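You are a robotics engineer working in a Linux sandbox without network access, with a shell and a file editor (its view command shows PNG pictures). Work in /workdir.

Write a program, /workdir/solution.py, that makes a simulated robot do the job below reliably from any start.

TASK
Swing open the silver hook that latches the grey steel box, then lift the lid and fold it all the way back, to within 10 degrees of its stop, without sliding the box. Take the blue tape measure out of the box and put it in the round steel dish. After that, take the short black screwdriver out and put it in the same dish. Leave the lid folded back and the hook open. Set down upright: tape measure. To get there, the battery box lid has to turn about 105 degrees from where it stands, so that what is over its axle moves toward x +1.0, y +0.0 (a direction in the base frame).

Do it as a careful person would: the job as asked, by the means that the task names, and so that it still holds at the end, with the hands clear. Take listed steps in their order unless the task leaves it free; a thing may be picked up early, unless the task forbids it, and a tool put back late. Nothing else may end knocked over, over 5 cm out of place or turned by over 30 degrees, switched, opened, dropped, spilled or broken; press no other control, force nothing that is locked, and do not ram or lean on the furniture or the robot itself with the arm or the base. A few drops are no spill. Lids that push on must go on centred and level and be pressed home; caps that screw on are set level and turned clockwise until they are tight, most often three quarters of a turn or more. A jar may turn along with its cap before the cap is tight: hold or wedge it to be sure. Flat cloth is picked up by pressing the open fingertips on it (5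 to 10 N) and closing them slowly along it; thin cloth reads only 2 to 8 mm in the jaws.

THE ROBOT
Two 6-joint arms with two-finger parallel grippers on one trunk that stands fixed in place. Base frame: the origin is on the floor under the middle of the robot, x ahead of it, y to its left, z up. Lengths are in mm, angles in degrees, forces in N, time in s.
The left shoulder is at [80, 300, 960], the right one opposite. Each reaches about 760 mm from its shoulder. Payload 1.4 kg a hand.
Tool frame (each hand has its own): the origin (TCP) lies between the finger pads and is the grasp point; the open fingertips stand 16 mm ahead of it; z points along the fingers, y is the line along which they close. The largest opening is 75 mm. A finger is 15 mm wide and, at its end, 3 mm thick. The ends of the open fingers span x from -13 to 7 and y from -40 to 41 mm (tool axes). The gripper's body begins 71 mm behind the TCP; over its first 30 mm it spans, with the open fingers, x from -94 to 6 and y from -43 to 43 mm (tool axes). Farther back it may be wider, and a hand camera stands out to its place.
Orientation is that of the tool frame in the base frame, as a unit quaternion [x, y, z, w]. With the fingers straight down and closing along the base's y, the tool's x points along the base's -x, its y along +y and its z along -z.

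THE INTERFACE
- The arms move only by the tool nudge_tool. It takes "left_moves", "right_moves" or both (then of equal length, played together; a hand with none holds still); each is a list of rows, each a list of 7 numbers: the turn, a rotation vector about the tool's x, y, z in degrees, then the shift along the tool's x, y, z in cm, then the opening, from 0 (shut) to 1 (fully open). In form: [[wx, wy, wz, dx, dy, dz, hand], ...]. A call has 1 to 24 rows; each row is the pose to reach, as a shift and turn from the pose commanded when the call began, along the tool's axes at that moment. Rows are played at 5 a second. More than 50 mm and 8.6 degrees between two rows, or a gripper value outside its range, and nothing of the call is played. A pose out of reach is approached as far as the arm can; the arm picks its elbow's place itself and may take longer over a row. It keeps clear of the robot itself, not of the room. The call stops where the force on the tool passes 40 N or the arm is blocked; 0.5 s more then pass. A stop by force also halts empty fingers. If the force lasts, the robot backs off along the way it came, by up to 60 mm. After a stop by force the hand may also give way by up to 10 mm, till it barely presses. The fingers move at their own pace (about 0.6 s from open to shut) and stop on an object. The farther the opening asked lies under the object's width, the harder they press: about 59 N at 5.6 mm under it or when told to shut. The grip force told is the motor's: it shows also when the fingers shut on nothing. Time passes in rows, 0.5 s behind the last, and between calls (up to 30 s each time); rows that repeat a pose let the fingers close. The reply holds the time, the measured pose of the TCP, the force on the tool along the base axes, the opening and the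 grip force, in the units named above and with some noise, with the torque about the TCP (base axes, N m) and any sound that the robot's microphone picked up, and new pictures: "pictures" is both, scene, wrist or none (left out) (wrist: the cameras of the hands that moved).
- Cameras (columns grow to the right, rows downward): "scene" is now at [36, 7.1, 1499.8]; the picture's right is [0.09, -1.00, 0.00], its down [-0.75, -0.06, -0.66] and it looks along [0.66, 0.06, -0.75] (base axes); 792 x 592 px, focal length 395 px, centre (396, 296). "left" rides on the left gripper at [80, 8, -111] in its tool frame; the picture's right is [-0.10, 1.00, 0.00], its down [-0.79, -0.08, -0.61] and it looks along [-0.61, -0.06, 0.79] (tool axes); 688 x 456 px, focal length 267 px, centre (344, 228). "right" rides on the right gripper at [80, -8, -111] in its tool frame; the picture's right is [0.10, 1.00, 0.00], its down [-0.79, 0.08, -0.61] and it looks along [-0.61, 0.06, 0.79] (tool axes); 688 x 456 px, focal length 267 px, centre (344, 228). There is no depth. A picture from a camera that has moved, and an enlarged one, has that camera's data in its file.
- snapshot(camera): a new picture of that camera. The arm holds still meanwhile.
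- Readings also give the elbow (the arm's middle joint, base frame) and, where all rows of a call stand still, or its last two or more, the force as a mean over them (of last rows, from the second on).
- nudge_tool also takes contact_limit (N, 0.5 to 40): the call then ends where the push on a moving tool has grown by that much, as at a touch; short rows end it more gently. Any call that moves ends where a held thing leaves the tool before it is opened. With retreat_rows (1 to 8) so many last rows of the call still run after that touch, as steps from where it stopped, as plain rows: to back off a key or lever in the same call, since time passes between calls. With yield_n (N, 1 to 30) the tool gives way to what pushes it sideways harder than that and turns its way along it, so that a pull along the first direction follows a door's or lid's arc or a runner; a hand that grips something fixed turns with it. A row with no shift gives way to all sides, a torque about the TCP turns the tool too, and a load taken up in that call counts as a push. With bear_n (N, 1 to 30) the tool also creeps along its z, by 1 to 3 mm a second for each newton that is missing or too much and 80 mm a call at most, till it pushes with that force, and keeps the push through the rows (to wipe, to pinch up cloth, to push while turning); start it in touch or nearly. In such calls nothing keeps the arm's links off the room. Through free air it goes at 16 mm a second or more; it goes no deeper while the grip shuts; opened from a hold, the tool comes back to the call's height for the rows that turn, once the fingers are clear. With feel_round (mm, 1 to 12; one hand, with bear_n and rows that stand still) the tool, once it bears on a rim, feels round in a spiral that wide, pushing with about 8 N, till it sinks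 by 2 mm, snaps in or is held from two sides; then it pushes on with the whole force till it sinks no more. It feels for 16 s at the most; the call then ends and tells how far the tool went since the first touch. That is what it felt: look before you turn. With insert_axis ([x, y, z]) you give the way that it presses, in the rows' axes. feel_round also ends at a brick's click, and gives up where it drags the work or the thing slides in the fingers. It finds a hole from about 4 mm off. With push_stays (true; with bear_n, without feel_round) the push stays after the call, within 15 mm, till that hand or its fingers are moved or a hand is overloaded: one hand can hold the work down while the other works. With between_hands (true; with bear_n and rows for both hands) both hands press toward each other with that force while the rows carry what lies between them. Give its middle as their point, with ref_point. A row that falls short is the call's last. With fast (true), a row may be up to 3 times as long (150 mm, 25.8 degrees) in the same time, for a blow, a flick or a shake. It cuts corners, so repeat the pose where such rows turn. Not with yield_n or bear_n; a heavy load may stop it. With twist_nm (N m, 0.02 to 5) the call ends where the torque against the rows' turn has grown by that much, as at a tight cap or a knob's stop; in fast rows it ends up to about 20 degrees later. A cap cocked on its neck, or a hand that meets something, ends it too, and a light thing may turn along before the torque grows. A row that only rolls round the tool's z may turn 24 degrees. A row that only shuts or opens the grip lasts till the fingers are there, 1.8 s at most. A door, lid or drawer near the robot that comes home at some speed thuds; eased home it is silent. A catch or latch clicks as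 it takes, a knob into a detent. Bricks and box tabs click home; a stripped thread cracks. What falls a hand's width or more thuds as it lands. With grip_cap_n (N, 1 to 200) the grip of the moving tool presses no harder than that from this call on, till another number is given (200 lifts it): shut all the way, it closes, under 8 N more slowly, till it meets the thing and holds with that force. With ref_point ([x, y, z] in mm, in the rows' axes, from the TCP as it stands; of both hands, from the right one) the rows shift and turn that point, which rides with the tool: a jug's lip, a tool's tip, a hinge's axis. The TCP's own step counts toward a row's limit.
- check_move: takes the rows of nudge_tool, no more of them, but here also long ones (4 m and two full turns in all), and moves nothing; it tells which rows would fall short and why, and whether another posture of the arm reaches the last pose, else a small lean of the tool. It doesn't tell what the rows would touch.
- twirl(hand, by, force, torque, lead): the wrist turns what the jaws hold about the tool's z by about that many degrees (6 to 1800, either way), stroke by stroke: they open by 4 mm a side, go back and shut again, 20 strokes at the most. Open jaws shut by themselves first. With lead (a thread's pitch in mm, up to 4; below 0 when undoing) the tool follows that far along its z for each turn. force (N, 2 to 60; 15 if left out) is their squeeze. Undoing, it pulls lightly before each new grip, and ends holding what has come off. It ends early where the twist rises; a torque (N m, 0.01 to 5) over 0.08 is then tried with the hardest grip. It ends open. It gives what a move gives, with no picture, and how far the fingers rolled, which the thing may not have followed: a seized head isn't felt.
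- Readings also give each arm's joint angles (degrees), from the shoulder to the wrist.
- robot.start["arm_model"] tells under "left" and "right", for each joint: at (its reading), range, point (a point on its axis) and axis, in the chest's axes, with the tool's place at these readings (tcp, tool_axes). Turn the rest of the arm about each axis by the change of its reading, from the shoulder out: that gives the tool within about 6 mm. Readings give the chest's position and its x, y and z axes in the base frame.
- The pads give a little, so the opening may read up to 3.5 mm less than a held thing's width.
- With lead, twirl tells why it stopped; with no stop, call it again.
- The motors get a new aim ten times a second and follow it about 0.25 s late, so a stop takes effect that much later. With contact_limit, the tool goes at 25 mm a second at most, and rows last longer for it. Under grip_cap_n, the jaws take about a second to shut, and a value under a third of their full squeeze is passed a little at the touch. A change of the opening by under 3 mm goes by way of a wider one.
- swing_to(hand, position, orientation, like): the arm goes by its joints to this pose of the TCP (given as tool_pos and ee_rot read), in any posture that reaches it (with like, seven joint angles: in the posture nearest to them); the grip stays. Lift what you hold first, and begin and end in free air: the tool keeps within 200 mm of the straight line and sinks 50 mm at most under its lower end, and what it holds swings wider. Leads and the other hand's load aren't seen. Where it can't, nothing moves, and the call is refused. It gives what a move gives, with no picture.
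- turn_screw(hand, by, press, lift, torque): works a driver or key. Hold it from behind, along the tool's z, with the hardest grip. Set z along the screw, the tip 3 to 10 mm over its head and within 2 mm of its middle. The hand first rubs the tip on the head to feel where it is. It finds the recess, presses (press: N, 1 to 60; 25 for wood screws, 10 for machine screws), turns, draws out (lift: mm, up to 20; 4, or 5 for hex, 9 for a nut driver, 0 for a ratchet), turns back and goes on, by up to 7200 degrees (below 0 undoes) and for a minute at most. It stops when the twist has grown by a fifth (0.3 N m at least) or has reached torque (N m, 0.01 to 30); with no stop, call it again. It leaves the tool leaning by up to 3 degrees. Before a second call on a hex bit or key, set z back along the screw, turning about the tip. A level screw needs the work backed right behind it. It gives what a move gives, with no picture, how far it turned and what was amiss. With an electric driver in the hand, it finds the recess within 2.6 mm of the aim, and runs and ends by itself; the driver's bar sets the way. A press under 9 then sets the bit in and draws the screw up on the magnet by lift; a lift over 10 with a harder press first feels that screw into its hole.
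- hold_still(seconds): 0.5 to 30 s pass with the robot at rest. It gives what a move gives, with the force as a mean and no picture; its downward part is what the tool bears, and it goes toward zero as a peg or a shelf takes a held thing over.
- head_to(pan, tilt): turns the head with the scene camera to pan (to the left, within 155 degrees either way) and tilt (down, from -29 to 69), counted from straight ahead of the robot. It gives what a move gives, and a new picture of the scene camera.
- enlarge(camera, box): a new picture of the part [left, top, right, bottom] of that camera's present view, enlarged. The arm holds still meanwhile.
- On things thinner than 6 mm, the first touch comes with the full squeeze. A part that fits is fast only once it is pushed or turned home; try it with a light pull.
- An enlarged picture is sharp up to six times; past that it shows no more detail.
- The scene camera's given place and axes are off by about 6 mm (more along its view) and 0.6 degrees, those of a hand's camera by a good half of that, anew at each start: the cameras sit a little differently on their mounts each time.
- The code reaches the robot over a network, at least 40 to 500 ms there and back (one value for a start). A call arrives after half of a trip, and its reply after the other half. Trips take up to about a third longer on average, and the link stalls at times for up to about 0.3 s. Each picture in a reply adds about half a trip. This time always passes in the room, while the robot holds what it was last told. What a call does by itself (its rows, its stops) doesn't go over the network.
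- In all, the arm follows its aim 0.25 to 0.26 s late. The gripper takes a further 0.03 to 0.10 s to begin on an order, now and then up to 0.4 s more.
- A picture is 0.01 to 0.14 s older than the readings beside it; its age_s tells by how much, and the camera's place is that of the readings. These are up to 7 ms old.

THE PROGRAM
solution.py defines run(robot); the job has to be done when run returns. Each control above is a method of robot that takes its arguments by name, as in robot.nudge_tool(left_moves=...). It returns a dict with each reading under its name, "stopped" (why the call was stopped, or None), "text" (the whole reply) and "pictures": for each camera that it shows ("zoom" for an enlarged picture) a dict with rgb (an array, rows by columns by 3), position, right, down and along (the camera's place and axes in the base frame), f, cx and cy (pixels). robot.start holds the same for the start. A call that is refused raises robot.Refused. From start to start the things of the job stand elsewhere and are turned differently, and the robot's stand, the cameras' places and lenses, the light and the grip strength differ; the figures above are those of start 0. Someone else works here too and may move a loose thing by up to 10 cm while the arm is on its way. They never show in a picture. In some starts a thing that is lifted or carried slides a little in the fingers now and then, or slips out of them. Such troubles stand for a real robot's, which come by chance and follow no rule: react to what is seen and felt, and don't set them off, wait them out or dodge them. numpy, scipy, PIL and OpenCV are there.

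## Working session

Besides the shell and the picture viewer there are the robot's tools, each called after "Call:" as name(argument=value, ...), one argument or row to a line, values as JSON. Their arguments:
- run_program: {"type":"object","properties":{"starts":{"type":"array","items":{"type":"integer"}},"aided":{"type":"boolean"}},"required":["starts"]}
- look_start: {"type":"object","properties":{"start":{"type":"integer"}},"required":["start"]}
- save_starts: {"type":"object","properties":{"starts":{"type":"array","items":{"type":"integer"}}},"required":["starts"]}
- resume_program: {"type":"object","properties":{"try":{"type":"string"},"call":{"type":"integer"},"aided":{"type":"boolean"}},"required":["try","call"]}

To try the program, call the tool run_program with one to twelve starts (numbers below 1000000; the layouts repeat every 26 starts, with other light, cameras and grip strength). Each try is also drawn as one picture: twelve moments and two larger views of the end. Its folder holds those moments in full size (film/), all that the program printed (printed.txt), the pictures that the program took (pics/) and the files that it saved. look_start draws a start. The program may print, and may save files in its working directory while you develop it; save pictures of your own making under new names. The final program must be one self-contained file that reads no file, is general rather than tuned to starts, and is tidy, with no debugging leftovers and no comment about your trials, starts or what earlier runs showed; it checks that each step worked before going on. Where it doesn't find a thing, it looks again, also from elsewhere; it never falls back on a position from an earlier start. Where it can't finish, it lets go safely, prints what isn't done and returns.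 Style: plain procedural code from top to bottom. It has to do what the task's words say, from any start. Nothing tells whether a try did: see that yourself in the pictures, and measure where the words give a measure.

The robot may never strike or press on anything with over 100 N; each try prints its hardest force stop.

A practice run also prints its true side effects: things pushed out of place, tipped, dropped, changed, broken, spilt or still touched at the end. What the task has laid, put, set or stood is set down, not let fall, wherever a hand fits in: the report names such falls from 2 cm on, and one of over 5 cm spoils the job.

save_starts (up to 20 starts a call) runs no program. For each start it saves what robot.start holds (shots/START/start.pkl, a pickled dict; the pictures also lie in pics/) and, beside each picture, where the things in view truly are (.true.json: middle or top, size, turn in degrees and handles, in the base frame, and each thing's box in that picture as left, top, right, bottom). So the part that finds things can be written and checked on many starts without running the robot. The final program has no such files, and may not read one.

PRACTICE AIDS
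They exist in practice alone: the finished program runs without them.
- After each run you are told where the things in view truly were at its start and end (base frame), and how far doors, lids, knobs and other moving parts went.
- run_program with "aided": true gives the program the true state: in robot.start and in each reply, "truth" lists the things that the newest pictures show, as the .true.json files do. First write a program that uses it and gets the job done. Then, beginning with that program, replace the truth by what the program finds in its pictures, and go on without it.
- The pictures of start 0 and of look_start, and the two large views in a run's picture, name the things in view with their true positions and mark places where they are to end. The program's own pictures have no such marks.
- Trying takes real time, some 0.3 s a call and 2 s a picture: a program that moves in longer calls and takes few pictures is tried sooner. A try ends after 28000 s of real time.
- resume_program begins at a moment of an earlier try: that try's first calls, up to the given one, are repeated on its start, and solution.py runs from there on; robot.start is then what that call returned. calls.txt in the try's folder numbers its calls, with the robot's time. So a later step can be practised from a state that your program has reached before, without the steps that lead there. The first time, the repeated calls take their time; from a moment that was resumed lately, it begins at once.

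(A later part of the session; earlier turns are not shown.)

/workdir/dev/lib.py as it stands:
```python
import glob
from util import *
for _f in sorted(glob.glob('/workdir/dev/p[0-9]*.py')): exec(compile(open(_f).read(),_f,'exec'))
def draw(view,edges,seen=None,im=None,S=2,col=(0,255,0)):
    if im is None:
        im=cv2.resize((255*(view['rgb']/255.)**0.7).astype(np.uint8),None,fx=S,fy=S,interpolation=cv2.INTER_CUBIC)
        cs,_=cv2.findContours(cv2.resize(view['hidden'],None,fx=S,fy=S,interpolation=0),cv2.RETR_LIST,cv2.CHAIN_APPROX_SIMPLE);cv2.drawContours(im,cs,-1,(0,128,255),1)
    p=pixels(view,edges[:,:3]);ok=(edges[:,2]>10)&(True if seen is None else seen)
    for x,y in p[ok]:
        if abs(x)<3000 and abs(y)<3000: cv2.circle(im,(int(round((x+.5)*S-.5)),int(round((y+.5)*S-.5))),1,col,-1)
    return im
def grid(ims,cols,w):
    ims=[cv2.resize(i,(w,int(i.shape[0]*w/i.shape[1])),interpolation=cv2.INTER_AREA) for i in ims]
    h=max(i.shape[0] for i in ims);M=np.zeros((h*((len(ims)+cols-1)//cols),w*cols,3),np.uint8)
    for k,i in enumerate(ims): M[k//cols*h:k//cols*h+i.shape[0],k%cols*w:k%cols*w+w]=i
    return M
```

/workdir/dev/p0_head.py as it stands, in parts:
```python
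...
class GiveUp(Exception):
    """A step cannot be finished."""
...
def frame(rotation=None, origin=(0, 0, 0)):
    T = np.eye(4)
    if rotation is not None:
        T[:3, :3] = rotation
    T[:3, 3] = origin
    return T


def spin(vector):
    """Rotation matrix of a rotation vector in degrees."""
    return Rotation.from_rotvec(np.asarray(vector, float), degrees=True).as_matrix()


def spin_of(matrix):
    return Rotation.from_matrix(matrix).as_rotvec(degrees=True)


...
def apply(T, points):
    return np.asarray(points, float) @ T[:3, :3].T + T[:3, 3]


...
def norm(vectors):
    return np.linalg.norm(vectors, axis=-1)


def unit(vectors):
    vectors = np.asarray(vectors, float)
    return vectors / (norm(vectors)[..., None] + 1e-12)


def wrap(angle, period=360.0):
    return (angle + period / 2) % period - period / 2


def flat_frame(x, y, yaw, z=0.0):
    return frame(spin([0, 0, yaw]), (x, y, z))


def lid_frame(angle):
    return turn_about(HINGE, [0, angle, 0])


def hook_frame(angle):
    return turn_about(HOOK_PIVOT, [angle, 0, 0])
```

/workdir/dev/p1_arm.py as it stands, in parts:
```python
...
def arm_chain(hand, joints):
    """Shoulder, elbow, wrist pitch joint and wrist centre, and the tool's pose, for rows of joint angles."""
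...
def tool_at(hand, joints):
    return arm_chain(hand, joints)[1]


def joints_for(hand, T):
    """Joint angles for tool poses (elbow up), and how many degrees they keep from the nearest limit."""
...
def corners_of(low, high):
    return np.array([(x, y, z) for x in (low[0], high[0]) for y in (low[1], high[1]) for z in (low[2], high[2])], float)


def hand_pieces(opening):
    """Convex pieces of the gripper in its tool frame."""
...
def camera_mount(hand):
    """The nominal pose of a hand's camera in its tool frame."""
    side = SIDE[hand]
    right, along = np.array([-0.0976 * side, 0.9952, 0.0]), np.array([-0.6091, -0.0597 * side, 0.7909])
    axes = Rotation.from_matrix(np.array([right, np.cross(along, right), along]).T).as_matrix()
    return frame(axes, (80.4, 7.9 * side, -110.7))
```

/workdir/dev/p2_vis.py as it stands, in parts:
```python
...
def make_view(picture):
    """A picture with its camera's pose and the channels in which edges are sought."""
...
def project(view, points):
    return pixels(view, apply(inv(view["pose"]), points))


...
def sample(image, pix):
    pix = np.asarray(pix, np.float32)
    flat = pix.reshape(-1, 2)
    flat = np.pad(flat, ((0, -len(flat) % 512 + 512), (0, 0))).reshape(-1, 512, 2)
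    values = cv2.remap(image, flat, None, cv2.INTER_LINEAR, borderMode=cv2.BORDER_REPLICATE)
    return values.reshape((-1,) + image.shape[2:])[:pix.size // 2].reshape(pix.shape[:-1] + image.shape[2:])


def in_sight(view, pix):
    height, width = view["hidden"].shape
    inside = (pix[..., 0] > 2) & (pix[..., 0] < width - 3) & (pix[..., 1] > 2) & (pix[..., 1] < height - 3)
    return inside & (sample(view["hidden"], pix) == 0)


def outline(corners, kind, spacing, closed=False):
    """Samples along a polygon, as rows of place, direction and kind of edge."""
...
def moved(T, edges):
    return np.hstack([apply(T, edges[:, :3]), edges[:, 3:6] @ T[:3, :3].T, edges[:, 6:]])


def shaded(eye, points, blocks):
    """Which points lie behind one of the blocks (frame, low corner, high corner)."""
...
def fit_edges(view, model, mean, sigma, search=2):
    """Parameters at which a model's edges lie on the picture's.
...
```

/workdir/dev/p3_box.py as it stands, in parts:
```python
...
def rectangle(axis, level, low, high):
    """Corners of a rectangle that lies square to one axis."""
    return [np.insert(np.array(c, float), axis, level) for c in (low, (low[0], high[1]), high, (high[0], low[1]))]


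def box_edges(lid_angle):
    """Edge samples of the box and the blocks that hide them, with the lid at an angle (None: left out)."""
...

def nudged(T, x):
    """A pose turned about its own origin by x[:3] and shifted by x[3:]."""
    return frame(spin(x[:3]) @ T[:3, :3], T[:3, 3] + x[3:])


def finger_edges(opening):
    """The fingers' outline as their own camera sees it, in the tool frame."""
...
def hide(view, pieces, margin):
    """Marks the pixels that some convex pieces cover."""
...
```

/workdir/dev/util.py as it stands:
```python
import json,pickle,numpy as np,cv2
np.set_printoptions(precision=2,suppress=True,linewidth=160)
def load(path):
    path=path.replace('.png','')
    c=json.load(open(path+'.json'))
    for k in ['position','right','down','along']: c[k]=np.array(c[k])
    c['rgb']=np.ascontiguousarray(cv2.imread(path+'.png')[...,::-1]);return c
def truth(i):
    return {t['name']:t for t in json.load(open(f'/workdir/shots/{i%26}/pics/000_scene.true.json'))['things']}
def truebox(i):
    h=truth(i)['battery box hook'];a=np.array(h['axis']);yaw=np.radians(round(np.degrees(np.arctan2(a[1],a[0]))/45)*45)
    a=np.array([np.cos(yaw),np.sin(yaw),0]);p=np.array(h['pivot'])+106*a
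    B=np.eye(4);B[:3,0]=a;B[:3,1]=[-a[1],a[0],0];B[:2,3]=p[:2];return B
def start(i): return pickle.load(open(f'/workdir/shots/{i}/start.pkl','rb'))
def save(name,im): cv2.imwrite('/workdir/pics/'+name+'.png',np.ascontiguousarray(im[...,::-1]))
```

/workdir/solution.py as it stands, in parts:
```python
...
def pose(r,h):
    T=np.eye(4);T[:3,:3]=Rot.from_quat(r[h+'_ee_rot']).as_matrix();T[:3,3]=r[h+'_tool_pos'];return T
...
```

View /workdir/pics/a.png

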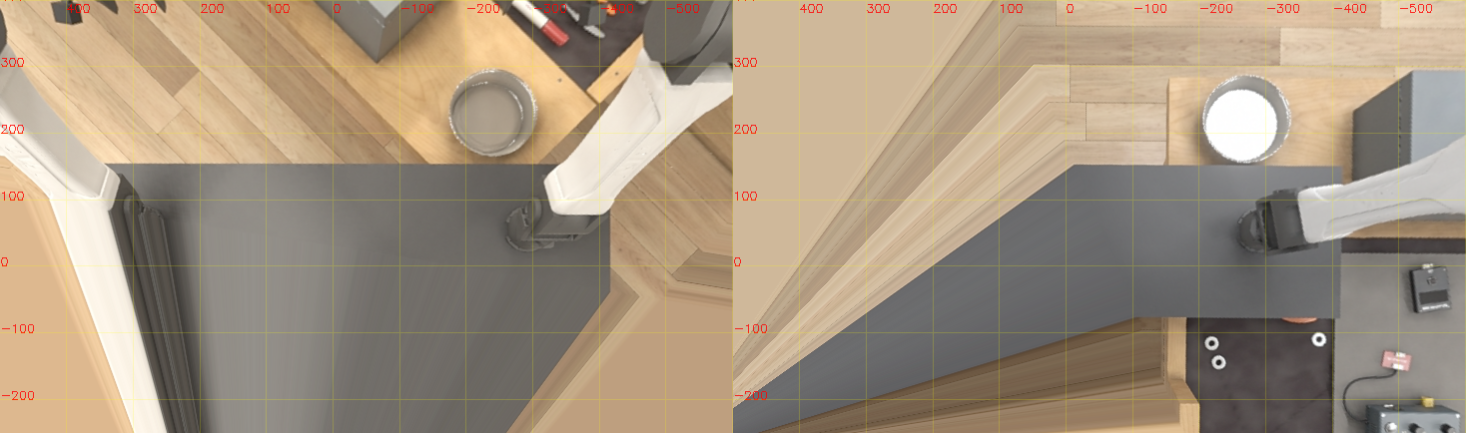

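```bash
cd /workdir/dev; cat > p4_world.py <<'E'

# ---------------------------------------------------------------- clearance and free paths

DISH_RADIUS, DISH_RIM, DISH_FLOOR = 73.0, 802.0, 774.0
BOX_FLOOR = 764.0
LID_BLOCKS = [((-100, -195, 884), (100, 195, LID_TOP)), ((-120, 60, 899), (-100, 130, 902)), ((-113, -4, 890), (-100, 4, 897))]
HOOK_BLOCKS = [((-109, -13, 848), (-100, 7, 904)), ((-124, -13.3, 877), (-109, -8.3, 897))]
# Beside and behind the strip of bench on which the job lies, other things stand: keep above them.
CLUTTER_BLOCKS = [((125, -900, 700), (1200, 900, 825)), ((-200, 235, 700), (125, 900, 800)),
                  ((110, 400, 700), (1200, 900, 965)), ((330, -900, 700), (1200, 900, 900))]
TRUNK_BLOCKS = [((-80, -415, 860), (152, 415, 895)), ((-80, -45, 860), (15, 45, 1560)),
                ((15, 255, 860), (120, 345, 1000)), ((15, -345, 860), (120, -255, 1000))]


def line_of(a, b, spacing):
    a, b = np.array(a, float), np.array(b, float)
    return a + np.linspace(0, 1, int(np.ceil(norm(b - a) / spacing)) + 1)[:, None] * (b - a)


def finger_points(opening, spacing=7.0):
    """Points along the edges of both fingers, in the tool frame."""
    points = []
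    for side in (1, -1):
        cuts = np.array([[(x, side * (opening / 2 + y), z) for x in (far, 7) for y in (0, thick)] for z, far, thick in FINGER_CUTS])
        for a, b in zip(cuts, cuts[1:]):
            points += [line_of(p, q, spacing if p[2] > -20 else 2 * spacing)[:-1] for p, q in zip(a, b)]
        points += [line_of(cut[1], cut[3], 2 * spacing)[1:-1] for cut in cuts]
    return np.vstack(points)


def palm_balls(hand):
    """The gripper's body and its camera as balls (x, y, z, radius) in the tool frame."""
    balls = [(x, y, -75, 14) for x in (-82, -56, -30, -5) for y in (-32, -11, 11, 32)]
    balls += [(-44, 0, z, 32) for z in (-105, -135, -165)] + [(-80, 0, -105, 14), (85, 8 * SIDE[hand], -120, 21)]
    return np.array(balls + [(x, 4 * SIDE[hand], -123, 8) for x in range(-5, 70, 12)], float)


def hand_balls(hand, opening):
    fingers = finger_points(opening)
    return np.vstack([np.c_[fingers, np.zeros(len(fingers))], palm_balls(hand)])


def arm_balls(hand, joints):
    """Centres and radii of balls that cover the arm from the elbow to the wrist."""
    chain = arm_chain(hand, joints)[0]
    shoulder, elbow, pitch_joint, wrist = (chain[..., i, :] for i in range(4))
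    motor = unit(np.cross(wrist - pitch_joint, np.cross(UP, elbow - shoulder + pitch_joint - shoulder)))
    centres = [shoulder + (elbow - shoulder) * 0.7, elbow, pitch_joint, wrist, wrist + 50 * motor]
    centres += [elbow + (pitch_joint - elbow) * share for share in (0.2, 0.4, 0.6, 0.8)]
    return np.stack(centres, axis=-2), np.array([45, 60, 45, 38, 45, 48, 45, 42, 42], float)


def block_distance(points, low, high):
    beyond = np.abs(points - np.float32(np.add(low, high) / 2)) - np.float32(np.subtract(high, low) / 2)
    x, y, z = beyond[..., 0], beyond[..., 1], beyond[..., 2]
    outside = np.sqrt(np.maximum(x, 0) ** 2 + np.maximum(y, 0) ** 2 + np.maximum(z, 0) ** 2)
    return outside + np.minimum(np.maximum(np.maximum(x, y), z), 0)


def blocks_distance(points, T, blocks):
    local = apply(inv(T), points).astype(np.float32)
    return np.min([block_distance(local, low, high) for low, high in blocks], axis=0)


def room_distance(world, points, without=()):
    """Distance of points (base frame) from everything but the arms and the parts named in without."""
    box = world["box"]
    u, v, z = np.moveaxis(apply(inv(box), points).astype(np.float32), -1, 0)
    du, dv = np.abs(u) - 98.5, np.abs(v) - 193.5
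    across = np.hypot(np.maximum(du, 0), np.maximum(dv, 0)) + np.minimum(np.maximum(du, dv), 0)
    parts = [np.hypot(np.maximum(np.abs(across) - 1.5, 0), np.maximum(z - RIM, 0)),
             blocks_distance(points, box, CLUTTER_BLOCKS), blocks_distance(points, np.eye(4), TRUNK_BLOCKS) - 6]
    if "floor" not in without:
        parts.append(z - BOX_FLOOR)
    if "lid" not in without:
        parts.append(blocks_distance(points, box @ lid_frame(world["lid"]), LID_BLOCKS))
    if "hook" not in without:
        parts.append(blocks_distance(points, box @ hook_frame(world["hook"]), HOOK_BLOCKS))
    if world["dish"] is not None:
        radius = norm(points[..., :2] - world["dish"])
        parts.append(np.hypot(np.maximum(np.abs(radius - DISH_RADIUS + 6) - 7, 0), np.maximum(z - DISH_RIM, 0)))
    for name, (T, low, high) in world["things"].items():
        if name not in without:
            parts.append(blocks_distance(points, T, [(low, high)]))
    return np.min(parts, axis=0)


def clearance(world, hand, tools, balls, without=()):
    """Least gap between the arm (with these balls on its tool) and the room, for each tool pose."""
    joints = joints_for(hand, tools)[0]
    centres, radii = arm_balls(hand, joints)
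    points = np.concatenate([np.einsum("nij,kj->nki", tools[:, :3, :3], balls[:, :3]) + tools[:, None, :3, 3], centres], axis=1)
    radii = np.r_[balls[:, 3], radii]
    gap = (room_distance(world, points, without) - radii).min(axis=1)
    other = "left" if hand == "right" else "right"
    other_centres, other_radii = arm_balls(other, world["joints"][other])
    other_hand = apply(tool_at(other, world["joints"][other]), [(-40, 0, -50), (-44, 0, -120), (85, 0, -120)])
    other_centres, other_radii = np.vstack([other_centres, other_hand]), np.r_[other_radii, 90, 50, 30]
    apart = norm(points[:, radii > 13, None] - other_centres) - radii[radii > 13, None] - other_radii
    return np.minimum(gap, apart.min(axis=(1, 2)) - 30)


def joint_line(a, b, spacing=2.0):
    return a + np.linspace(0, 1, int(np.ceil(np.abs((b - a) * (1, 1, 0.8, 0.5, 0.4, 0.3)).max() / spacing)) + 2)[:, None] * (b - a)


def free_path(world, hand, start, goal, balls, margin=28.0, max_tilt=None):
    """Corners of a path in joint angles that keeps clear of the room, or None.

    With max_tilt, what the hand holds upright at the start leans by no more than that.
    """
    ends = tool_at(hand, np.array([start, goal]))
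    end_gaps = clearance(world, hand, ends, balls)
    least_room = min(4.0, joints_for(hand, ends)[1].min() - 1)
    upright = ends[0, 2, :3]

    def is_free(a, b):
        tools = tool_at(hand, joint_line(a, b))
        if joints_for(hand, tools)[1].min() < least_room:
            return False
        if max_tilt and (tools[:, 2, :3] @ upright).min() < np.cos(np.radians(max_tilt)):
            return False
        needed = np.minimum(margin, (end_gaps - 3 + 0.2 * norm(tools[:, None, :3, 3] - ends[:, :3, 3])).min(axis=1))
        return all((clearance(world, hand, tools[k::3], balls) >= needed[k::3]).all() for k in range(min(3, len(tools))))

    def lifted(q):
        for rise in (40, 90, 150, 220):
            T = tool_at(hand, q)
            T[2, 3] += rise
            higher, room = joints_for(hand, T)
            if room > 4:
                yield higher

    trees = [[[start]], [[goal]]]
    guesses = [start, goal, *lifted(start), *lifted(goal)]
    if is_free(start, goal):
        return [start, goal]
    for attempt in range(350):
        if attempt + 2 < len(guesses):
            aim = guesses[attempt + 2]
        else:
            a, b = (guesses[i] for i in RANDOM.integers(len(guesses), size=2))
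            aim = a + RANDOM.random() * (b - a) + RANDOM.normal(size=6) * (0.3 + attempt / 150) * (10, 20, 20, 15, 10, 10)
        reached = []
        for tree in trees:
            branch = min(tree, key=lambda corners: norm(corners[-1] - aim))
            if is_free(branch[-1], aim):
                tree.append(branch + [aim])
                reached.append(tree[-1])
        if len(reached) == 2:
            corners = reached[0] + reached[1][-2::-1]
            path = [start]
            while len(corners) > 1:
                skip = next(k for k in range(len(corners) - 1, 0, -1) if k == 1 or is_free(corners[0], corners[k]))
                corners = corners[skip:]
                path.append(corners[0])
            return path
    return None

E
cat > p5_scene.py <<'E'

# ---------------------------------------------------------------- finding things from the head

def hide_robot(view, world, openings):
    """Marks the pixels of a head picture that the robot's own parts cover."""
    star = 1.05 * unit(np.vstack([np.eye(3), -np.eye(3), corners_of((-1, -1, -1), (1, 1, 1))]))
    pieces = [corners_of(*TRUNK_BLOCKS[0])]
    for hand, joints in world["joints"].items():
        chain, tool = arm_chain(hand, joints)
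        centres, radii = arm_balls(hand, joints)
        pieces += [np.vstack([a + 52 * star, b + 52 * star]) for a, b in zip(chain, chain[1:])]
        pieces += [centre + radius * star for centre, radius in zip(centres, radii)]
        pieces += [apply(tool, piece) for piece in hand_pieces(openings[hand])]
        pieces.append(apply(tool, np.vstack([(85, 0, -120) + 25 * star, (-20, 0, -122) + 10 * star])))
    hide(view, pieces, max(2, int(view["f"] / 120)))


def top_view(view, height, centre, half, cell):
    """The picture's channels laid onto a level plane: rows run along x, columns along y."""
    steps = np.arange(-half, half + cell, cell)
    x, y = np.meshgrid(centre[0] + steps, centre[1] + steps, indexing="ij")
    pix = project(view, np.stack([x, y, np.full_like(x, height)], axis=-1))
    return x, y, sample(view["light"], pix), sample(view["warm"], pix), in_sight(view, pix)


def peaks_of(score, count, apart):
    tops = np.argwhere(score == ndimage.maximum_filter(score, apart))
    return tops[np.argsort(-score[tuple(tops.T)])[:count]]


def lid_guesses(view):
    """Places and turns at which a plain rectangle as large as the shut lid shows."""
    cell = 5.0
    x, y, light, warm, seen = top_view(view, LID_TOP, (250, 0), 1000, cell)
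    slopes = [[cv2.Sobel(channel, cv2.CV_32F, dy, dx, ksize=3) / 4 for channel in (light, warm)] for dx, dy in ((1, 0), (0, 1))]
    slopes = np.array(slopes) * seen
    busy = np.sqrt((slopes ** 2).sum(axis=(0, 1)))
    busy = np.where(seen, busy / (busy + 0.06), 0.3).astype(np.float32)
    offsets = np.stack(np.meshgrid(*[np.arange(-46, 47) * cell] * 2, indexing="ij"), axis=-1)
    turns = np.arange(0, 180, 5.0)
    scores = []
    for turn in np.radians(turns):
        axes = np.array([[np.cos(turn), np.sin(turn)], [-np.sin(turn), np.cos(turn)]])
        beyond = np.abs(offsets @ axes.T) - (100, 195)
        inside = (beyond.max(axis=-1) < -14).astype(np.float32)
        score = -cv2.filter2D(busy, -1, inside / inside.sum())
        for k in (0, 1):
            edge = np.hypot(*np.tensordot(axes[k], slopes, 1)).astype(np.float32)
            edge = cv2.dilate(edge / (edge + 0.15), np.ones((3, 3), np.uint8))
            border = ((np.abs(beyond[..., k]) < 3) & (beyond[..., 1 - k] < 0)).astype(np.float32)
            score += 0.5 * cv2.filter2D(edge, -1, border / border.sum())
        scores.append(score)
    return [(x[i, j], y[i, j], turns[k]) for k, i, j in peaks_of(np.array(scores), 5, 11)]


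def fit_box_from_head(view, place, lid_angle=0):
    """The box's frame near a guessed place, the share of its edges found, and their number."""
    edges, blocks = box_edges(lid_angle)

    def cameras(x):
        box = flat_frame(*x[:3])
        return box, inv(box) @ nudged(view["pose"], x[3:])

    def model(x, with_visibility):
        camera = cameras(x)[1]
        return moved(inv(camera), edges), with_visibility and ~shaded(camera[:3, 3], edges[:, :3], blocks)

    x, share, count, _ = fit_edges(view, model, np.r_[place, np.zeros(6)], [10, 10, 3, 0.5, 0.5, 0.5, 4, 4, 4])
    return x[:3], nudged(view["pose"], x[3:]), share, count


def find_box(view):
    """Fits of the shut box, the best first: place, true camera pose, share of the edges found, their number."""
    fits = [fit_box_from_head(view, (x, y, turn + flip)) for x, y, turn in lid_guesses(view)[:3] for flip in (0, -180)]
    return sorted(fits, key=lambda fit: -(fit[2] - 0.5) * fit[3])

E
cat > t_scene.py <<'E'
from lib import *
import time
for i in range(26):
    s=start(i);v=make_view(s['pictures']['scene']);t=time.time()
    w={'joints':{h:np.delete(s[h+'_joint angles'],2) for h in SIDE}}
    hide_robot(v,w,{'left':75,'right':75})
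    F=find_box(v);B=truebox(i);x=F[0][0]
    print(i,x[:2]-B[:2,3],'%.1f'%wrap(x[2]-np.degrees(np.arctan2(B[1,0],B[0,0]))),[(round(f[2],2),f[3]) for f in F[:3]],'%.1fs'%(time.time()-t))
E
python3 t_scene.py
```

```text
0 [289.24 755.07] -2.3 [(0.52, 281), (0.52, 262), (0.49, 262)] 5.6s
1 [-5.12 -2.61] -0.7 [(0.95, 340), (0.95, 340), (0.95, 340)] 5.7s
2 [283.75 754.77] 177.1 [(0.52, 347), (0.49, 395), (0.49, 394)] 5.9s
3 [ 0.47 -1.34] 0.0 [(0.97, 340), (0.96, 340), (0.9, 292)] 5.5s
4 [-5.78 -8.13] -0.6 [(0.9, 406), (0.91, 359), (0.58, 328)] 6.0s
5 [ 1.86 -0.83] 0.7 [(0.96, 245), (0.88, 197), (0.26, 188)] 5.1s
6 [-0.28 -4.59] -0.3 [(0.86, 392), (0.82, 359), (0.43, 286)] 6.6s
7 [-1.39 -0.37] -0.2 [(0.92, 406), (0.92, 359), (0.55, 319)] 6.4s
8 [-6.72 -3.39] -0.1 [(0.9, 380), (0.88, 332), (0.49, 359)] 6.1s
9 [  98.63 -119.63] 88.6 [(0.52, 385), (0.48, 366), (0.47, 317)] 6.4s
10 [ 0.39 -0.12] 0.0 [(0.91, 407), (0.88, 359), (0.54, 335)] 6.4s
11 [-10.2    2.78] 0.2 [(0.95, 377), (0.92, 330), (0.46, 359)] 6.3s
12 [-2.46 -2.5 ] -0.3 [(0.89, 406), (0.89, 359), (0.48, 199)] 5.9s
13 [ 1.52 11.07] 1.0 [(0.96, 340), (0.95, 340), (0.95, 340)] 5.6s
14 [0.48 7.6 ] 0.5 [(0.89, 376), (0.86, 328), (0.38, 359)] 6.1s
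15 [ 2.11 13.5 ] 0.9 [(0.92, 386), (0.91, 338), (0.52, 359)] 6.2s
16 [-0.97 -2.12] -0.5 [(0.9, 406), (0.9, 359), (0.57, 319)] 5.4s
17 [ 4.23 -0.84] -0.1 [(0.94, 306), (0.94, 306), (0.88, 258)] 5.1s
18 [331.44 585.06] -94.4 [(0.56, 320), (0.52, 371), (0.49, 368)] 6.0s
19 [-7.12 -7.12] -0.9 [(0.94, 271), (0.94, 271), (0.92, 223)] 6.8s
20 [-345.88  -73.39] -91.2 [(0.49, 284), (0.45, 267), (0.39, 332)] 7.1s
21 [10.4   4.56] 0.4 [(0.91, 369), (0.87, 324), (0.51, 359)] 7.9s
22 [-3.2  3.2] 0.3 [(0.91, 405), (0.91, 357), (0.47, 359)] 6.1s
23 [238.26 717.96] -178.6 [(0.53, 335), (0.51, 384), (0.49, 350)] 5.7s
24 [-0.15 -4.85] 0.1 [(0.92, 406), (0.92, 359), (0.62, 313)] 6.6s
25 [-348.04  -80.43] -91.1 [(0.49, 282), (0.39, 330), (0.11, 295)] 5.5s
```

```bash
cd /workdir/dev; cat > p6_move.py <<'E'

# ---------------------------------------------------------------- moving the arms

FULL_OPENING = 75.0
JOINT_PLAY = np.array([0.2, 0.2, 0.35, 0.35, 0.25, 0.25])


def take_in(rig, reply):
    """Keeps the newest readings."""
    for hand in SIDE:
        if hand + "_tool_pos" in reply:
            rig["read"][hand] = frame(Rotation.from_quat(reply[hand + "_ee_rot"]).as_matrix(), reply[hand + "_tool_pos"])
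            rig["width"][hand] = float(reply[hand + "_grip_width"])
            rig["force"][hand] = np.array(reply[hand + "_ft_force"], float)
            rig["world"]["joints"][hand] = np.delete(np.array(reply[hand + "_joint angles"], float), 2)
    return reply


def true_pose(rig, hand):
    """Where the tool is, with the error of the readings that its camera last showed taken out."""
    return nudged(rig["read"][hand], rig["bias"][hand])


def as_read(rig, hand, T):
    return nudged(T, -rig["bias"][hand])


def between(a, b, shares):
    turn = spin_of(b[:3, :3] @ a[:3, :3].T)
    return [frame(spin(turn * s) @ a[:3, :3], a[:3, 3] + s * (b[:3, 3] - a[:3, 3])) for s in shares]


def shifted(T, shift):
    return frame(T[:3, :3], T[:3, 3] + shift)


def play(rig, hand, poses, step=25.0, opening=None, **options):
    """Commands the tool through poses (as the readings count them). Returns the last reply."""
    if opening is not None:
        rig["opening"][hand] = opening
    rows, last = [], rig["command"][hand]
    for pose in poses:
        count = max(1, norm(pose[:3, 3] - last[:3, 3]) / step, norm(spin_of(pose[:3, :3] @ last[:3, :3].T)) / min(7.5, 2 + step / 4))
        rows += between(last, pose, np.arange(1, np.ceil(count) + 1) / np.ceil(count))
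        last = pose
    for first in range(0, len(rows), 22):
        part = rows[first:first + 22]
        steps = [inv(rig["command"][hand]) @ pose for pose in part]
        moves = [[*spin_of(D[:3, :3]).tolist(), *(D[:3, 3] / 10).tolist(), rig["opening"][hand] / FULL_OPENING] for D in steps]
        reply = take_in(rig, rig["robot"].nudge_tool(**{hand + "_moves": moves}, pictures="none", **options))
        rig["command"][hand] = part[-1]
        if reply["stopped"] or norm(part[-1][:3, 3] - rig["read"][hand][:3, 3]) > 25:
            rig["command"][hand] = rig["read"][hand]
            reply["stopped"] = reply["stopped"] or "the arm fell short"
            break
    return reply


def glide(rig, hand, poses, step=15.0, **options):
    """Moves the true tool through poses."""
    return play(rig, hand, [as_read(rig, hand, T) for T in poses], step, **options)


def set_fingers(rig, hand, opening, rows=3, **options):
    return play(rig, hand, [rig["command"][hand]] * rows, opening=opening, **options)


def settle(rig, hand, T, tolerance=1.2):
    """Works the joints through their friction till the true tool is at T. Only in free air."""
    goal = as_read(rig, hand, T)
    wanted = joints_for(hand, goal)[0]
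    for _ in range(5):
        if norm(goal[:3, 3] - rig["read"][hand][:3, 3]) < tolerance:
            return
        now, commanded = joints_for(hand, rig["read"][hand])[0], joints_for(hand, rig["command"][hand])[0]
        way = np.sign(wanted - now)
        lead = np.clip(way * (commanded - now), JOINT_PLAY, 4 * JOINT_PLAY)
        play(rig, hand, [tool_at(hand, np.where(np.abs(wanted - now) > 0.08, wanted + way * lead, commanded))])


def travel(rig, hand, T, balls=None, step=35.0, max_tilt=None):
    """Takes the tool to T along a path that keeps clear of everything known."""
    if balls is None:
        balls = hand_balls(hand, max(rig["opening"][hand], rig["width"][hand]))
    goal = joints_for(hand, as_read(rig, hand, T))[0]
    for attempt in range(3):
        start = joints_for(hand, rig["read"][hand])[0]
        path = free_path(rig["world"], hand, start, goal, balls, 28.0 - 6 * attempt, max_tilt)
        if path is None:
            continue
        tools = np.concatenate([tool_at(hand, joint_line(a, b, 0.5)[1:]) for a, b in zip(path, path[1:])])
        poses = [rig["command"][hand]]
        for pose, following in zip(tools, tools[1:]):
            D = inv(poses[-1]) @ following
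            if norm(D[:3, 3]) > step or norm(spin_of(D[:3, :3])) > min(7.5, 2 + step / 4):
                poses.append(pose)
        return play(rig, hand, poses[1:] + [tools[-1]], step)
    raise GiveUp(f"the {hand} arm has no free path")


def tucked(hand, heading):
    """The tool's pose with the arm folded high over its own base, facing a heading."""
    return tool_at(hand, [np.clip(-SIDE[hand] * heading, -135, 160), -22, 100, 72, 90, 0])


def tool_axes(heading, tilt, roll):
    """Fingers that lean from straight down toward a heading, and are then rolled about themselves."""
    angles = np.stack(np.broadcast_arrays(heading, 180.0 - np.asarray(tilt), roll), axis=-1)
    return Rotation.from_euler("ZYZ", angles, degrees=True).as_matrix()


def frames(rotations, origins):
    shape = np.broadcast_shapes(rotations.shape[:-2], np.shape(origins)[:-1])
    T = np.zeros(shape + (4, 4))
    T[..., :3, :3], T[..., :3, 3], T[..., 3, 3] = rotations, origins, 1
    return T


def combinations(*ranges):
    return np.stack(np.meshgrid(*ranges, indexing="ij"), axis=-1).reshape(-1, len(ranges)).astype(float)

E
python3 - <<'E'
s=open('p3_box.py').read()
s=s.replace('''def nudged(T, x):''','''def hook_edges(angle):
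    plate = [(-13, 848), (-13, 904), (7, 904), (7, 897.5), (-5.5, 897.5), (-5.5, 862), (7, 862), (7, 848)]
    edges = outline([(-107.5, v, z) for v, z in plate], STEP, 3, True)
    tab = outline(rectangle(0, -123, (-13.3, 877), (-8.3, 897)), STEP, 4, True)
    return moved(hook_frame(angle), np.vstack([edges, tab]))


def nudged(T, x):''')
open('p3_box.py','w').write(s)
E
cat > p7_look.py <<'E'

# ---------------------------------------------------------------- looking

def head_view(rig, box=None):
    """A new picture from the head, whole or enlarged, with the robot's own parts marked."""
    if box is None:
        view = make_view(rig["robot"].snapshot(camera="scene")["pictures"]["scene"])
    else:
        view = make_view(rig["robot"].enlarge(camera="scene", box=[int(b) for b in box])["pictures"]["zoom"])
    view["pose"] = view["pose"] @ rig["head_error"]
    hide_robot(view, rig["world"], rig["width"])
    return view


def face(rig, point):
    """Turns the head to a point and returns its picture."""
    way = np.asarray(point) - (0, 0, 1500)
    pan, tilt = np.degrees(np.arctan2(way[1], way[0])), np.degrees(np.arctan2(-way[2], norm(way[:2]) - 30))
    reply = take_in(rig, rig["robot"].head_to(pan=float(np.clip(pan, -150, 150)), tilt=float(np.clip(tilt, 0, 68))))
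    view = make_view(reply["pictures"]["scene"])
    view["pose"] = view["pose"] @ rig["head_error"]
    hide_robot(view, rig["world"], rig["width"])
    return view


def frame_round(view, points):
    """The part of a picture that holds some points, in the picture's own proportions."""
    size = np.array(view["hidden"].shape[::-1], float)
    pix = project(view, points)
    half = size / 2 * np.clip(((pix.max(axis=0) - pix.min(axis=0)) / size).max(), 0.2, 1.0)
    middle = np.clip((pix.max(axis=0) + pix.min(axis=0)) / 2, half, size - half)
    return np.r_[middle - half, middle + half]


def hand_view(rig, hand):
    """A new picture from a hand, with the gripper marked and the camera at its best known pose."""
    view = make_view(rig["robot"].snapshot(camera=hand)["pictures"][hand])
    rig["read"][hand] = view["pose"] @ inv(camera_mount(hand))
    view["pose"] = true_pose(rig, hand) @ rig["mount"][hand]
    hide(view, [apply(true_pose(rig, hand), piece) for piece in hand_pieces(rig["width"][hand])], 3)
    return view


def calibrate_camera(rig, hand, picture):
    """Finds how a hand's camera sits on its mount from the fingers in its picture."""
    edges = finger_edges(rig["width"][hand])
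    x, share, _, _ = fit_edges(make_view(picture), lambda x, _: (moved(inv(nudged(camera_mount(hand), x)), edges), True),
                               np.zeros(6), [0.35, 0.35, 0.35, 2.8, 1.8, 2.8], search=3)
    if share > rig["mount_share"][hand]:
        rig["mount"][hand], rig["mount_share"][hand] = nudged(camera_mount(hand), x), share


def locate_hand(rig, hand, doubt=1.0):
    """Corrects a hand's readings by the box's edges in a new picture. Returns the view, or None if they don't fit."""
    world = rig["world"]
    view = hand_view(rig, hand)
    edges, blocks = box_edges(world["lid"])
    read, mount, to_box = rig["read"][hand], rig["mount"][hand], inv(world["box"])

    def model(x, with_visibility):
        camera = to_box @ nudged(read, x) @ mount
        return moved(inv(camera), edges), with_visibility and ~shaded(camera[:3, 3], edges[:, :3], blocks)

    for widen in (1.0, 1.0, 2.0):
        x, share, count, _ = fit_edges(view, model, rig["bias"][hand], np.repeat([3.0, 7.0], 3) * doubt * widen)
        if share > 0.75 and count > 40:
            rig["bias"][hand] = x
            view["pose"] = true_pose(rig, hand) @ mount
            return view
    return None


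def hook_angle(rig, view):
    """The hook's angle in a picture and the share of its edges found."""
    to_camera = inv(view["pose"]) @ rig["world"]["box"]
    fits = [fit_edges(view, lambda x, _: (moved(to_camera, hook_edges(x[0])), True), [guess], [5.0], search=1)
            for guess in range(0, 80, 10)]
    x, share, count, _ = max(fits, key=lambda fit: fit[1] * min(fit[2], 30))
    return x[0], share if count > 15 else 0.0

E
cat > p8_task.py <<'E'

# ---------------------------------------------------------------- the box

def raise_arms(rig, pan):
    """Lifts both hands straight up, then folds the arms out of the head's view."""
    for hand in SIDE:
        T = rig["command"][hand]
        play(rig, hand, [shifted(T, UP * max(0.0, 1010 - T[2, 3]))], opening=FULL_OPENING)
        heading = pan + SIDE[hand] * 95 if abs(pan + SIDE[hand] * 95) < 130 else pan - SIDE[hand] * 75
        goal = joints_for(hand, tucked(hand, SIDE[hand] * max(SIDE[hand] * heading, 100 if heading * SIDE[hand] > 25 and pan * SIDE[hand] < 0 else -10)))[0]
        now = joints_for(hand, rig["command"][hand])[0]
        folded = np.r_[now[0], goal[1:]]
        play(rig, hand, list(tool_at(hand, np.vstack([joint_line(now, folded, 3.5)[1:], joint_line(folded, goal, 7)[1:]]))), 45)


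def locate_box(rig, pan):
    """Finds the shut box from the head, turning the head if need be."""
    for turn in (0, -45, 45, -90, 90):
        aim = np.radians(pan + turn)
        fits = find_box(face(rig, (560 * np.cos(aim), 560 * np.sin(aim), 850)))
        if fits[0][2] < 0.72:
            continue
        place = fits[0][0]
        view = face(rig, (place[0], place[1], 850))
        view = head_view(rig, frame_round(view, apply(flat_frame(*place), corners_of((-135, -215, TABLE), (120, 215, 920)))))
        fits = [fit_box_from_head(view, place + (0, 0, flip)) for flip in (0, 180)]
        place, camera, share, _ = max(fits, key=lambda fit: (fit[2] - 0.5) * fit[3])
        if share > 0.7:
            rig["world"]["box"] = flat_frame(*place)
            rig["head_error"] = inv(view["pose"]) @ camera
            return
    raise GiveUp("the box was not found")


def best_plan(plans):
    plans = [plan for plan in plans if plan is not None]
    return max(plans, key=lambda plan: plan["score"]) if plans else None


def plan_hook(world, hand):
    """A sweep of the shut fingertips that pushes the hook's tab round to its stop."""
    box = world["box"]
    options = combinations(range(-60, 61, 10), range(45, 96, 10), range(-20, 61, 20))
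    rotations = tool_axes(*options.T)
    tips = finger_points(0, 2.0)
    tips = np.einsum("nij,kj->nki", rotations, tips[tips[:, 2] > -25])
    depth = -113.0 - tips[..., 0].max(axis=1)
    tips[..., 0] += depth[:, None]
    engaged = tips[..., 0] > -120.5
    angles = np.arange(-15.0, HOOK_STOP + 11, 5)
    origins = np.zeros((len(options), len(angles), 3))
    for k, angle in enumerate(angles):
        turn = hook_frame(np.clip(angle, 0, HOOK_STOP))
        normal = turn[:3, 1]
        lead = np.where(engaged, tips @ normal, 1e3)
        weight = np.exp(-(lead - lead.min(axis=1, keepdims=True)) / 1.5)
        touch = (tips * weight[..., None]).sum(axis=1) / weight.sum(axis=1)[:, None]
        touch += normal * (lead.min(axis=1) - touch @ normal)[:, None]
        origins[:, k] = apply(turn, (0, -8.3, 886.0)) - normal * 0.5 * (angle - np.clip(angle, 0, HOOK_STOP)) - touch
    origins[..., 0] = depth[:, None]
    origins = np.concatenate([origins[:, :1] - (45, 0, 0), origins, origins[:, -1:] - (45, 0, -8)], axis=1)
    tools = box @ frames(rotations[:, None], origins)
    room = joints_for(hand, tools)[1].min(axis=1)
    usable = room > 4
    if not usable.any():
        return None
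    options, tools, room = options[usable], tools[usable], room[usable]
    balls = hand_balls(hand, 0)
    gap = np.min([clearance(world, hand, tools[:, k], balls[balls[:, 2] < -10], ("hook",)) for k in (0, 1, 10, -2)], axis=0)
    score = np.minimum(gap, 18) + np.minimum(room, 20) / 2 - np.abs(options - (0, 70, 20)) @ (0.15, 0.15, 0.04)
    best = np.argmax(np.where(gap > 7, score, -1e3))
    return {"hand": hand, "score": score[best], "poses": tools[best], "option": options[best]} if gap[best] > 7 else None


def front_look(world, hand, point, near):
    """A pose from which the hand's camera sees much of the box's front round a point, as like the pose near as can be."""
    options = combinations(range(-60, 61, 10), range(20, 61, 10), range(-40, 41, 20), (45, 70), (0, 30))
    tools = world["box"] @ frames(tool_axes(*options[:, :3].T), point + np.c_[-options[:, 3], 0 * options[:, 3], options[:, 4]])
    usable = joints_for(hand, tools)[1] > 6
    options, tools = options[usable], tools[usable]
    gap = clearance(world, hand, tools, hand_balls(hand, FULL_OPENING))
    unlike = norm(spin_of(tools[:, :3, :3] @ near[:3, :3].T))
    score = np.minimum(gap, 30) - np.abs(options - (0, 40, 0, 45, 0)) @ (0.15, 0.3, 0.1, 0.1, 0.1) - 0.1 * unlike
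    if not len(score) or gap[np.argmax(score)] < 15:
        raise GiveUp("the box's front is out of reach")
    return tools[np.argmax(score)]


def look_at_front(rig, hand, point, near):
    """Takes the hand before the box's front and finds its true pose there."""
    set_fingers(rig, hand, FULL_OPENING, 1)
    for shift in ((0, 0, 0), (-10, 40, 10), (-10, -40, 10)):
        travel(rig, hand, front_look(rig["world"], hand, np.add(point, shift), near))
        view = locate_hand(rig, hand)
        if view is not None:
            return view
    raise GiveUp("the hand's camera does not find the box")


def open_hook(rig):
    world = rig["world"]
    plan = best_plan([plan_hook(world, hand) for hand in SIDE])
    if plan is None:
        raise GiveUp("the hook is out of reach")
    hand, poses = plan["hand"], plan["poses"]
    for attempt in range(4):
        view = look_at_front(rig, hand, (-124, -10, 880), poses[0])
        angle, share = hook_angle(rig, view)
        if share > 0.5:
            world["hook"] = angle
            if angle > HOOK_STOP - 8:
                return hand
        if attempt == 3:
            break
        set_fingers(rig, hand, 0)
        travel(rig, hand, poses[0])
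        before = between(poses[0], poses[1], [0.55])[0]
        glide(rig, hand, [before])
        locate_hand(rig, hand, 0.4)
        settle(rig, hand, before)
        glide(rig, hand, [poses[1]], 8)
        settle(rig, hand, poses[1])
        glide(rig, hand, poses[2:-1], 8)
        glide(rig, hand, [poses[-4], poses[-1]], 10)
    raise GiveUp("the hook is not open")


def plan_lid(world, hand):
    """An arc of the shut fingertips that lifts the lid by its lip and pushes it over."""
    box = world["box"]
    options = combinations(range(-50, 51, 10), (70, 80, 90), (-90, 90), range(-60, 61, 15), (80, 95, 110))
    angles = np.arange(-2.0, LID_STOP - 2, 3)
    share = np.clip(angles / 90, 0, 1)
    heading = options[:, :1] + (options[:, 3:4] - options[:, :1]) * share
    tilt = options[:, 1:2] + (options[:, 4:5] - options[:, 1:2]) * share
    rotations = tool_axes(heading, tilt, options[:, 2:3])
    path = np.array([apply(lid_frame(angle), (-108, 95, 897)) for angle in angles])
    tools = box @ frames(rotations, path - rotations @ (0, 0, 16))
    room = joints_for(hand, tools)[1].min(axis=1)
    score = np.minimum(room, 20) - np.abs(options - (0, 85, 0, 0, 95)) @ (0.2, 0.2, 0, 0.05, 0.05)
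    best = np.argmax(score)
    return {"hand": hand, "score": score[best], "poses": tools[best], "option": options[best], "angles": angles}


def open_lid(rig):
    world = rig["world"]
    plan = best_plan([plan_lid(world, hand) for hand in SIDE])
    hand, poses = plan["hand"], plan["poses"]
    print(hand, plan["option"], plan["score"])
    other = "left" if hand == "right" else "right"
    travel(rig, other, rig["home"][other])
    look_at_front(rig, hand, (-124, 95, 890), poses[0])
    set_fingers(rig, hand, 0)
    back = -world["box"][:3, 0]
    travel(rig, hand, shifted(poses[0], 45 * back))
    before = shifted(poses[0], 25 * back)
    glide(rig, hand, [before])
    locate_hand(rig, hand, 0.4)
    settle(rig, hand, before)
    glide(rig, hand, [poses[0]], 8)
    settle(rig, hand, poses[0])
    for k in range(1, len(poses), 2):
        reply = glide(rig, hand, poses[k:k + 2])
        print("angle", plan["angles"][k:k + 2], [t["now"] for t in rig["robot"].snapshot(camera="scene").get("truth", []) if "lid" in t["name"]])
    glide(rig, hand, [shifted(poses[-1], 120 * back + 30 * UP)])
    world["lid"] = LID_STOP
    return hand


def run(robot):
    world = {"box": None, "lid": 0.0, "hook": 0.0, "dish": None, "things": {}, "joints": {}}
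    rig = {"robot": robot, "world": world, "read": {}, "width": {}, "force": {}, "head_error": np.eye(4),
           "opening": {hand: FULL_OPENING for hand in SIDE}, "bias": {hand: np.zeros(6) for hand in SIDE},
           "mount": {hand: camera_mount(hand) for hand in SIDE}, "mount_share": {hand: 0.0 for hand in SIDE}}
    take_in(rig, robot.start)
    rig["command"] = dict(rig["read"])
    pan = robot.start["head pan, tilt"][0]
    for hand in SIDE:
        calibrate_camera(rig, hand, robot.start["pictures"][hand])
    raise_arms(rig, pan)
    rig["home"] = dict(rig["command"])
    locate_box(rig, pan)
    open_hook(rig)
    hand = open_lid(rig)
    travel(rig, hand, rig["home"][hand])
    view = face(rig, apply(world["box"], (0, -100, 850)))
    head_view(rig, frame_round(view, apply(world["box"], corners_of((-135, -215, TABLE), (120, 215, 920)))))
    head_view(rig, frame_round(view, apply(world["box"], corners_of((-135, -500, TABLE), (120, -250, 820)))))
    set_fingers(rig, hand, 75)
    for v in (100, 0, -100):
        tools = world["box"] @ frames(tool_axes(*combinations(range(-180, 180, 15), (0, 10, 20, 30), (-60, -30, 0, 30, 60)).T), np.array([20, v, 960]))
        tools = tools[joints_for(hand, tools)[1] > 5]
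        tools = tools[clearance(world, hand, tools, hand_balls(hand, 75)) > 20]
        if len(tools):
            travel(rig, hand, tools[np.argmin((tools @ camera_mount(hand))[:, 2, 2])])
            hand_view(rig, hand)
E
cat > devwrap.py <<'E'


# ---------------------------------------------------------------- DEV ONLY
import time as _time, pickle as _pickle
np.set_printoptions(precision=1, suppress=True, linewidth=200)
_run, _play, _fit = run, play, fit_edges
_S = {"n": 0, "log": [], "t0": _time.process_time(), "fits": []}


class _Spy:
    def __init__(self, robot):
        self._r = robot
    def __getattr__(self, name):
        a = getattr(self._r, name)
        if name in ("start", "Refused") or not callable(a):
            return a
        def call(**kw):
            _S["n"] += 1
            r = a(**kw)
            if "time" in r: _S["t"] = r["time"]
            if r.get("truth"): _S["truth"] = r["truth"]
            for k in r:
                if "sound" in k or "heard" in k: _say("SOUND", k, r[k])
            return r
        return call


def _say(*a):
    with open("log.txt", "a") as f:
        print("[%d %.0fs]" % (_S["n"], _S.get("t", 0)), *a, file=f)


def play(rig, hand, poses, step=25.0, opening=None, **options):
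    import sys
    _S["rig"] = rig
    q0 = rig["world"]["joints"][hand]
    r = _play(rig, hand, poses, step, opening, **options)
    f = sys._getframe(1)
    who = f.f_code.co_name + "<" + f.f_back.f_code.co_name
    B = rig["world"]["box"] if rig["world"]["box"] is not None else np.eye(4)
    err = (rig["read"][hand][:3, 3] - poses[-1][:3, 3]) @ B[:3, :3]
    _say(who, hand[0], "at", apply(inv(B), true_pose(rig, hand)[:3, 3]), "lag", err, "F", rig["force"][hand] @ B[:3, :3], "w", rig["width"][hand], r[hand + "_gripper_force"], r["stopped"] or "")
    _S["log"].append((hand, who, q0, joints_for(hand, poses[-1])[0], joints_for(hand, rig["read"][hand])[0]))
    return r


def fit_edges(view, model, mean, sigma, search=2):
    import sys
    out = _fit(view, model, mean, sigma, search)
    f = sys._getframe(1)
    while f.f_code.co_name.startswith("<"): f = f.f_back
    if f.f_code.co_name not in ("hook_angle", "lid_angle"):
        _say("  fit", f.f_code.co_name, out[0], "share %.2f n %d" % out[1:3], "se", out[3])
    return out


def _traced(name, show):
    import sys
    g = sys._getframe(0).f_globals
    if name not in g: return
    fn = g[name]
    def call(*a, **k):
        t = _time.process_time()
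        out = fn(*a, **k)
        _say("  " + name, show(out, a), "cpu %.1f" % (_time.process_time() - t))
        return out
    g[name] = call


def _plan(p, a):
    return None if p is None else {k: (np.round(v, 1) if not isinstance(v, str) else v) for k, v in p.items() if k in ("hand", "score", "option", "gap", "room", "note")}


_traced("hook_angle", lambda o, a: np.round(o, 2))
_traced("lid_angle", lambda o, a: np.round(o, 2))
_traced("free_path", lambda o, a: o and len(o))
for _n in [n for n in list(globals()) if n.startswith("plan_")]:
    _traced(_n, _plan)
for _n in ("hand_view", "head_view", "face"):
    def _keep(o, a):
        rig = a[0]
        _S["fits"].append((_S["n"], o["pose"], {k: v for k, v in rig["world"].items()}, dict(rig["bias"]), dict(rig["mount"]), dict(rig["read"]), dict(rig["width"]), rig["head_error"], _S.get("truth")))
        _S["fits"][-1] = _pickle.loads(_pickle.dumps(_S["fits"][-1]))
        return ""
    _traced(_n, _keep)


def run(robot):
    try:
        _run(_Spy(robot))
    finally:
        _say("end cpu %.0f" % (_time.process_time() - _S["t0"]))
        _pickle.dump({"log": _S["log"], "views": _S["fits"]}, open("dev.pkl", "wb"))
E
cat > build.sh <<'E'
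#!/bin/sh
cd /workdir/dev
cat p[0-9]*.py > ../solution.py
[ "$1" = final ] || cat devwrap.py >> ../solution.py
python3 -c "import ast;ast.parse(open('../solution.py').read())"
E
chmod +x build.sh; ./build.sh
cat > t_plan.py <<'E'
from lib import *
import time
def mkworld(i,lid=0.,hook=0.):
    pan=start(i)['head pan, tilt'][0]
    return {'box':truebox(i),'lid':lid,'hook':hook,'dish':np.array(truth(i)['steel parts dish']['centre'][:2]),'things':{},'joints':{h:joints_for(h,tucked(h,SIDE[h]*95))[0] for h in SIDE}}
UNIQ=[0,1,3,4,5,6,8,11,15,17,19,20,21,22]
if __name__=='__main__':
  print(tucked('left',90)[:3,3])
  for i in UNIQ:
    w=mkworld(i);t=time.time()
    print(i,[(p['hand'],round(p['score']),p['option']) for p in [plan_hook(w,h) for h in SIDE] if p],'|',[(p['hand'],round(p['score']),p['option']) for p in [plan_lid(w,h) for h in SIDE] if p],'%.1f'%(time.time()-t))
E
python3 t_plan.py | sed 's/array//g'
```

```text
[  60.    530.32 1084.3 ]Traceback (most recent call last):
  File "/workdir/dev/t_plan.py", line 11, in <module>
    print(i,[(p['hand'],round(p['score']),p['option']) for p in [plan_hook(w,h) for h in SIDE] if p],'|',[(p['hand'],round(p['score']),p['option']) for p in [plan_lid(w,h) for h in SIDE] if p],'%.1f'%(time.time()-t))
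                                                                                                                                                              ~~~~~~~~^^^^^
  File "/workdir/dev/p8_task.py", line 136, in plan_lid
    rotations = tool_axes(heading, tilt, options[:, 2:3])
  File "/workdir/dev/p6_move.py", line 109, in tool_axes
    return Rotation.from_euler("ZYZ", angles, degrees=True).as_matrix()
           ~~~~~~~~~~~~~~~~~~~^^^^^^^^^^^^^^^^^^^^^^^^^^^^^
  File "scipy/spatial/transform/_rotation.pyx", line 1428, in scipy.spatial.transform._rotation.Rotation.from_euler
  File "scipy/spatial/transform/_rotation.pyx", line 541, in scipy.spatial.transform._rotation._format_angles
ValueError: Expected `angles` to be at most 2-dimensional with width equal to number of axes specified, got (1782, 35, 3) for shape
```

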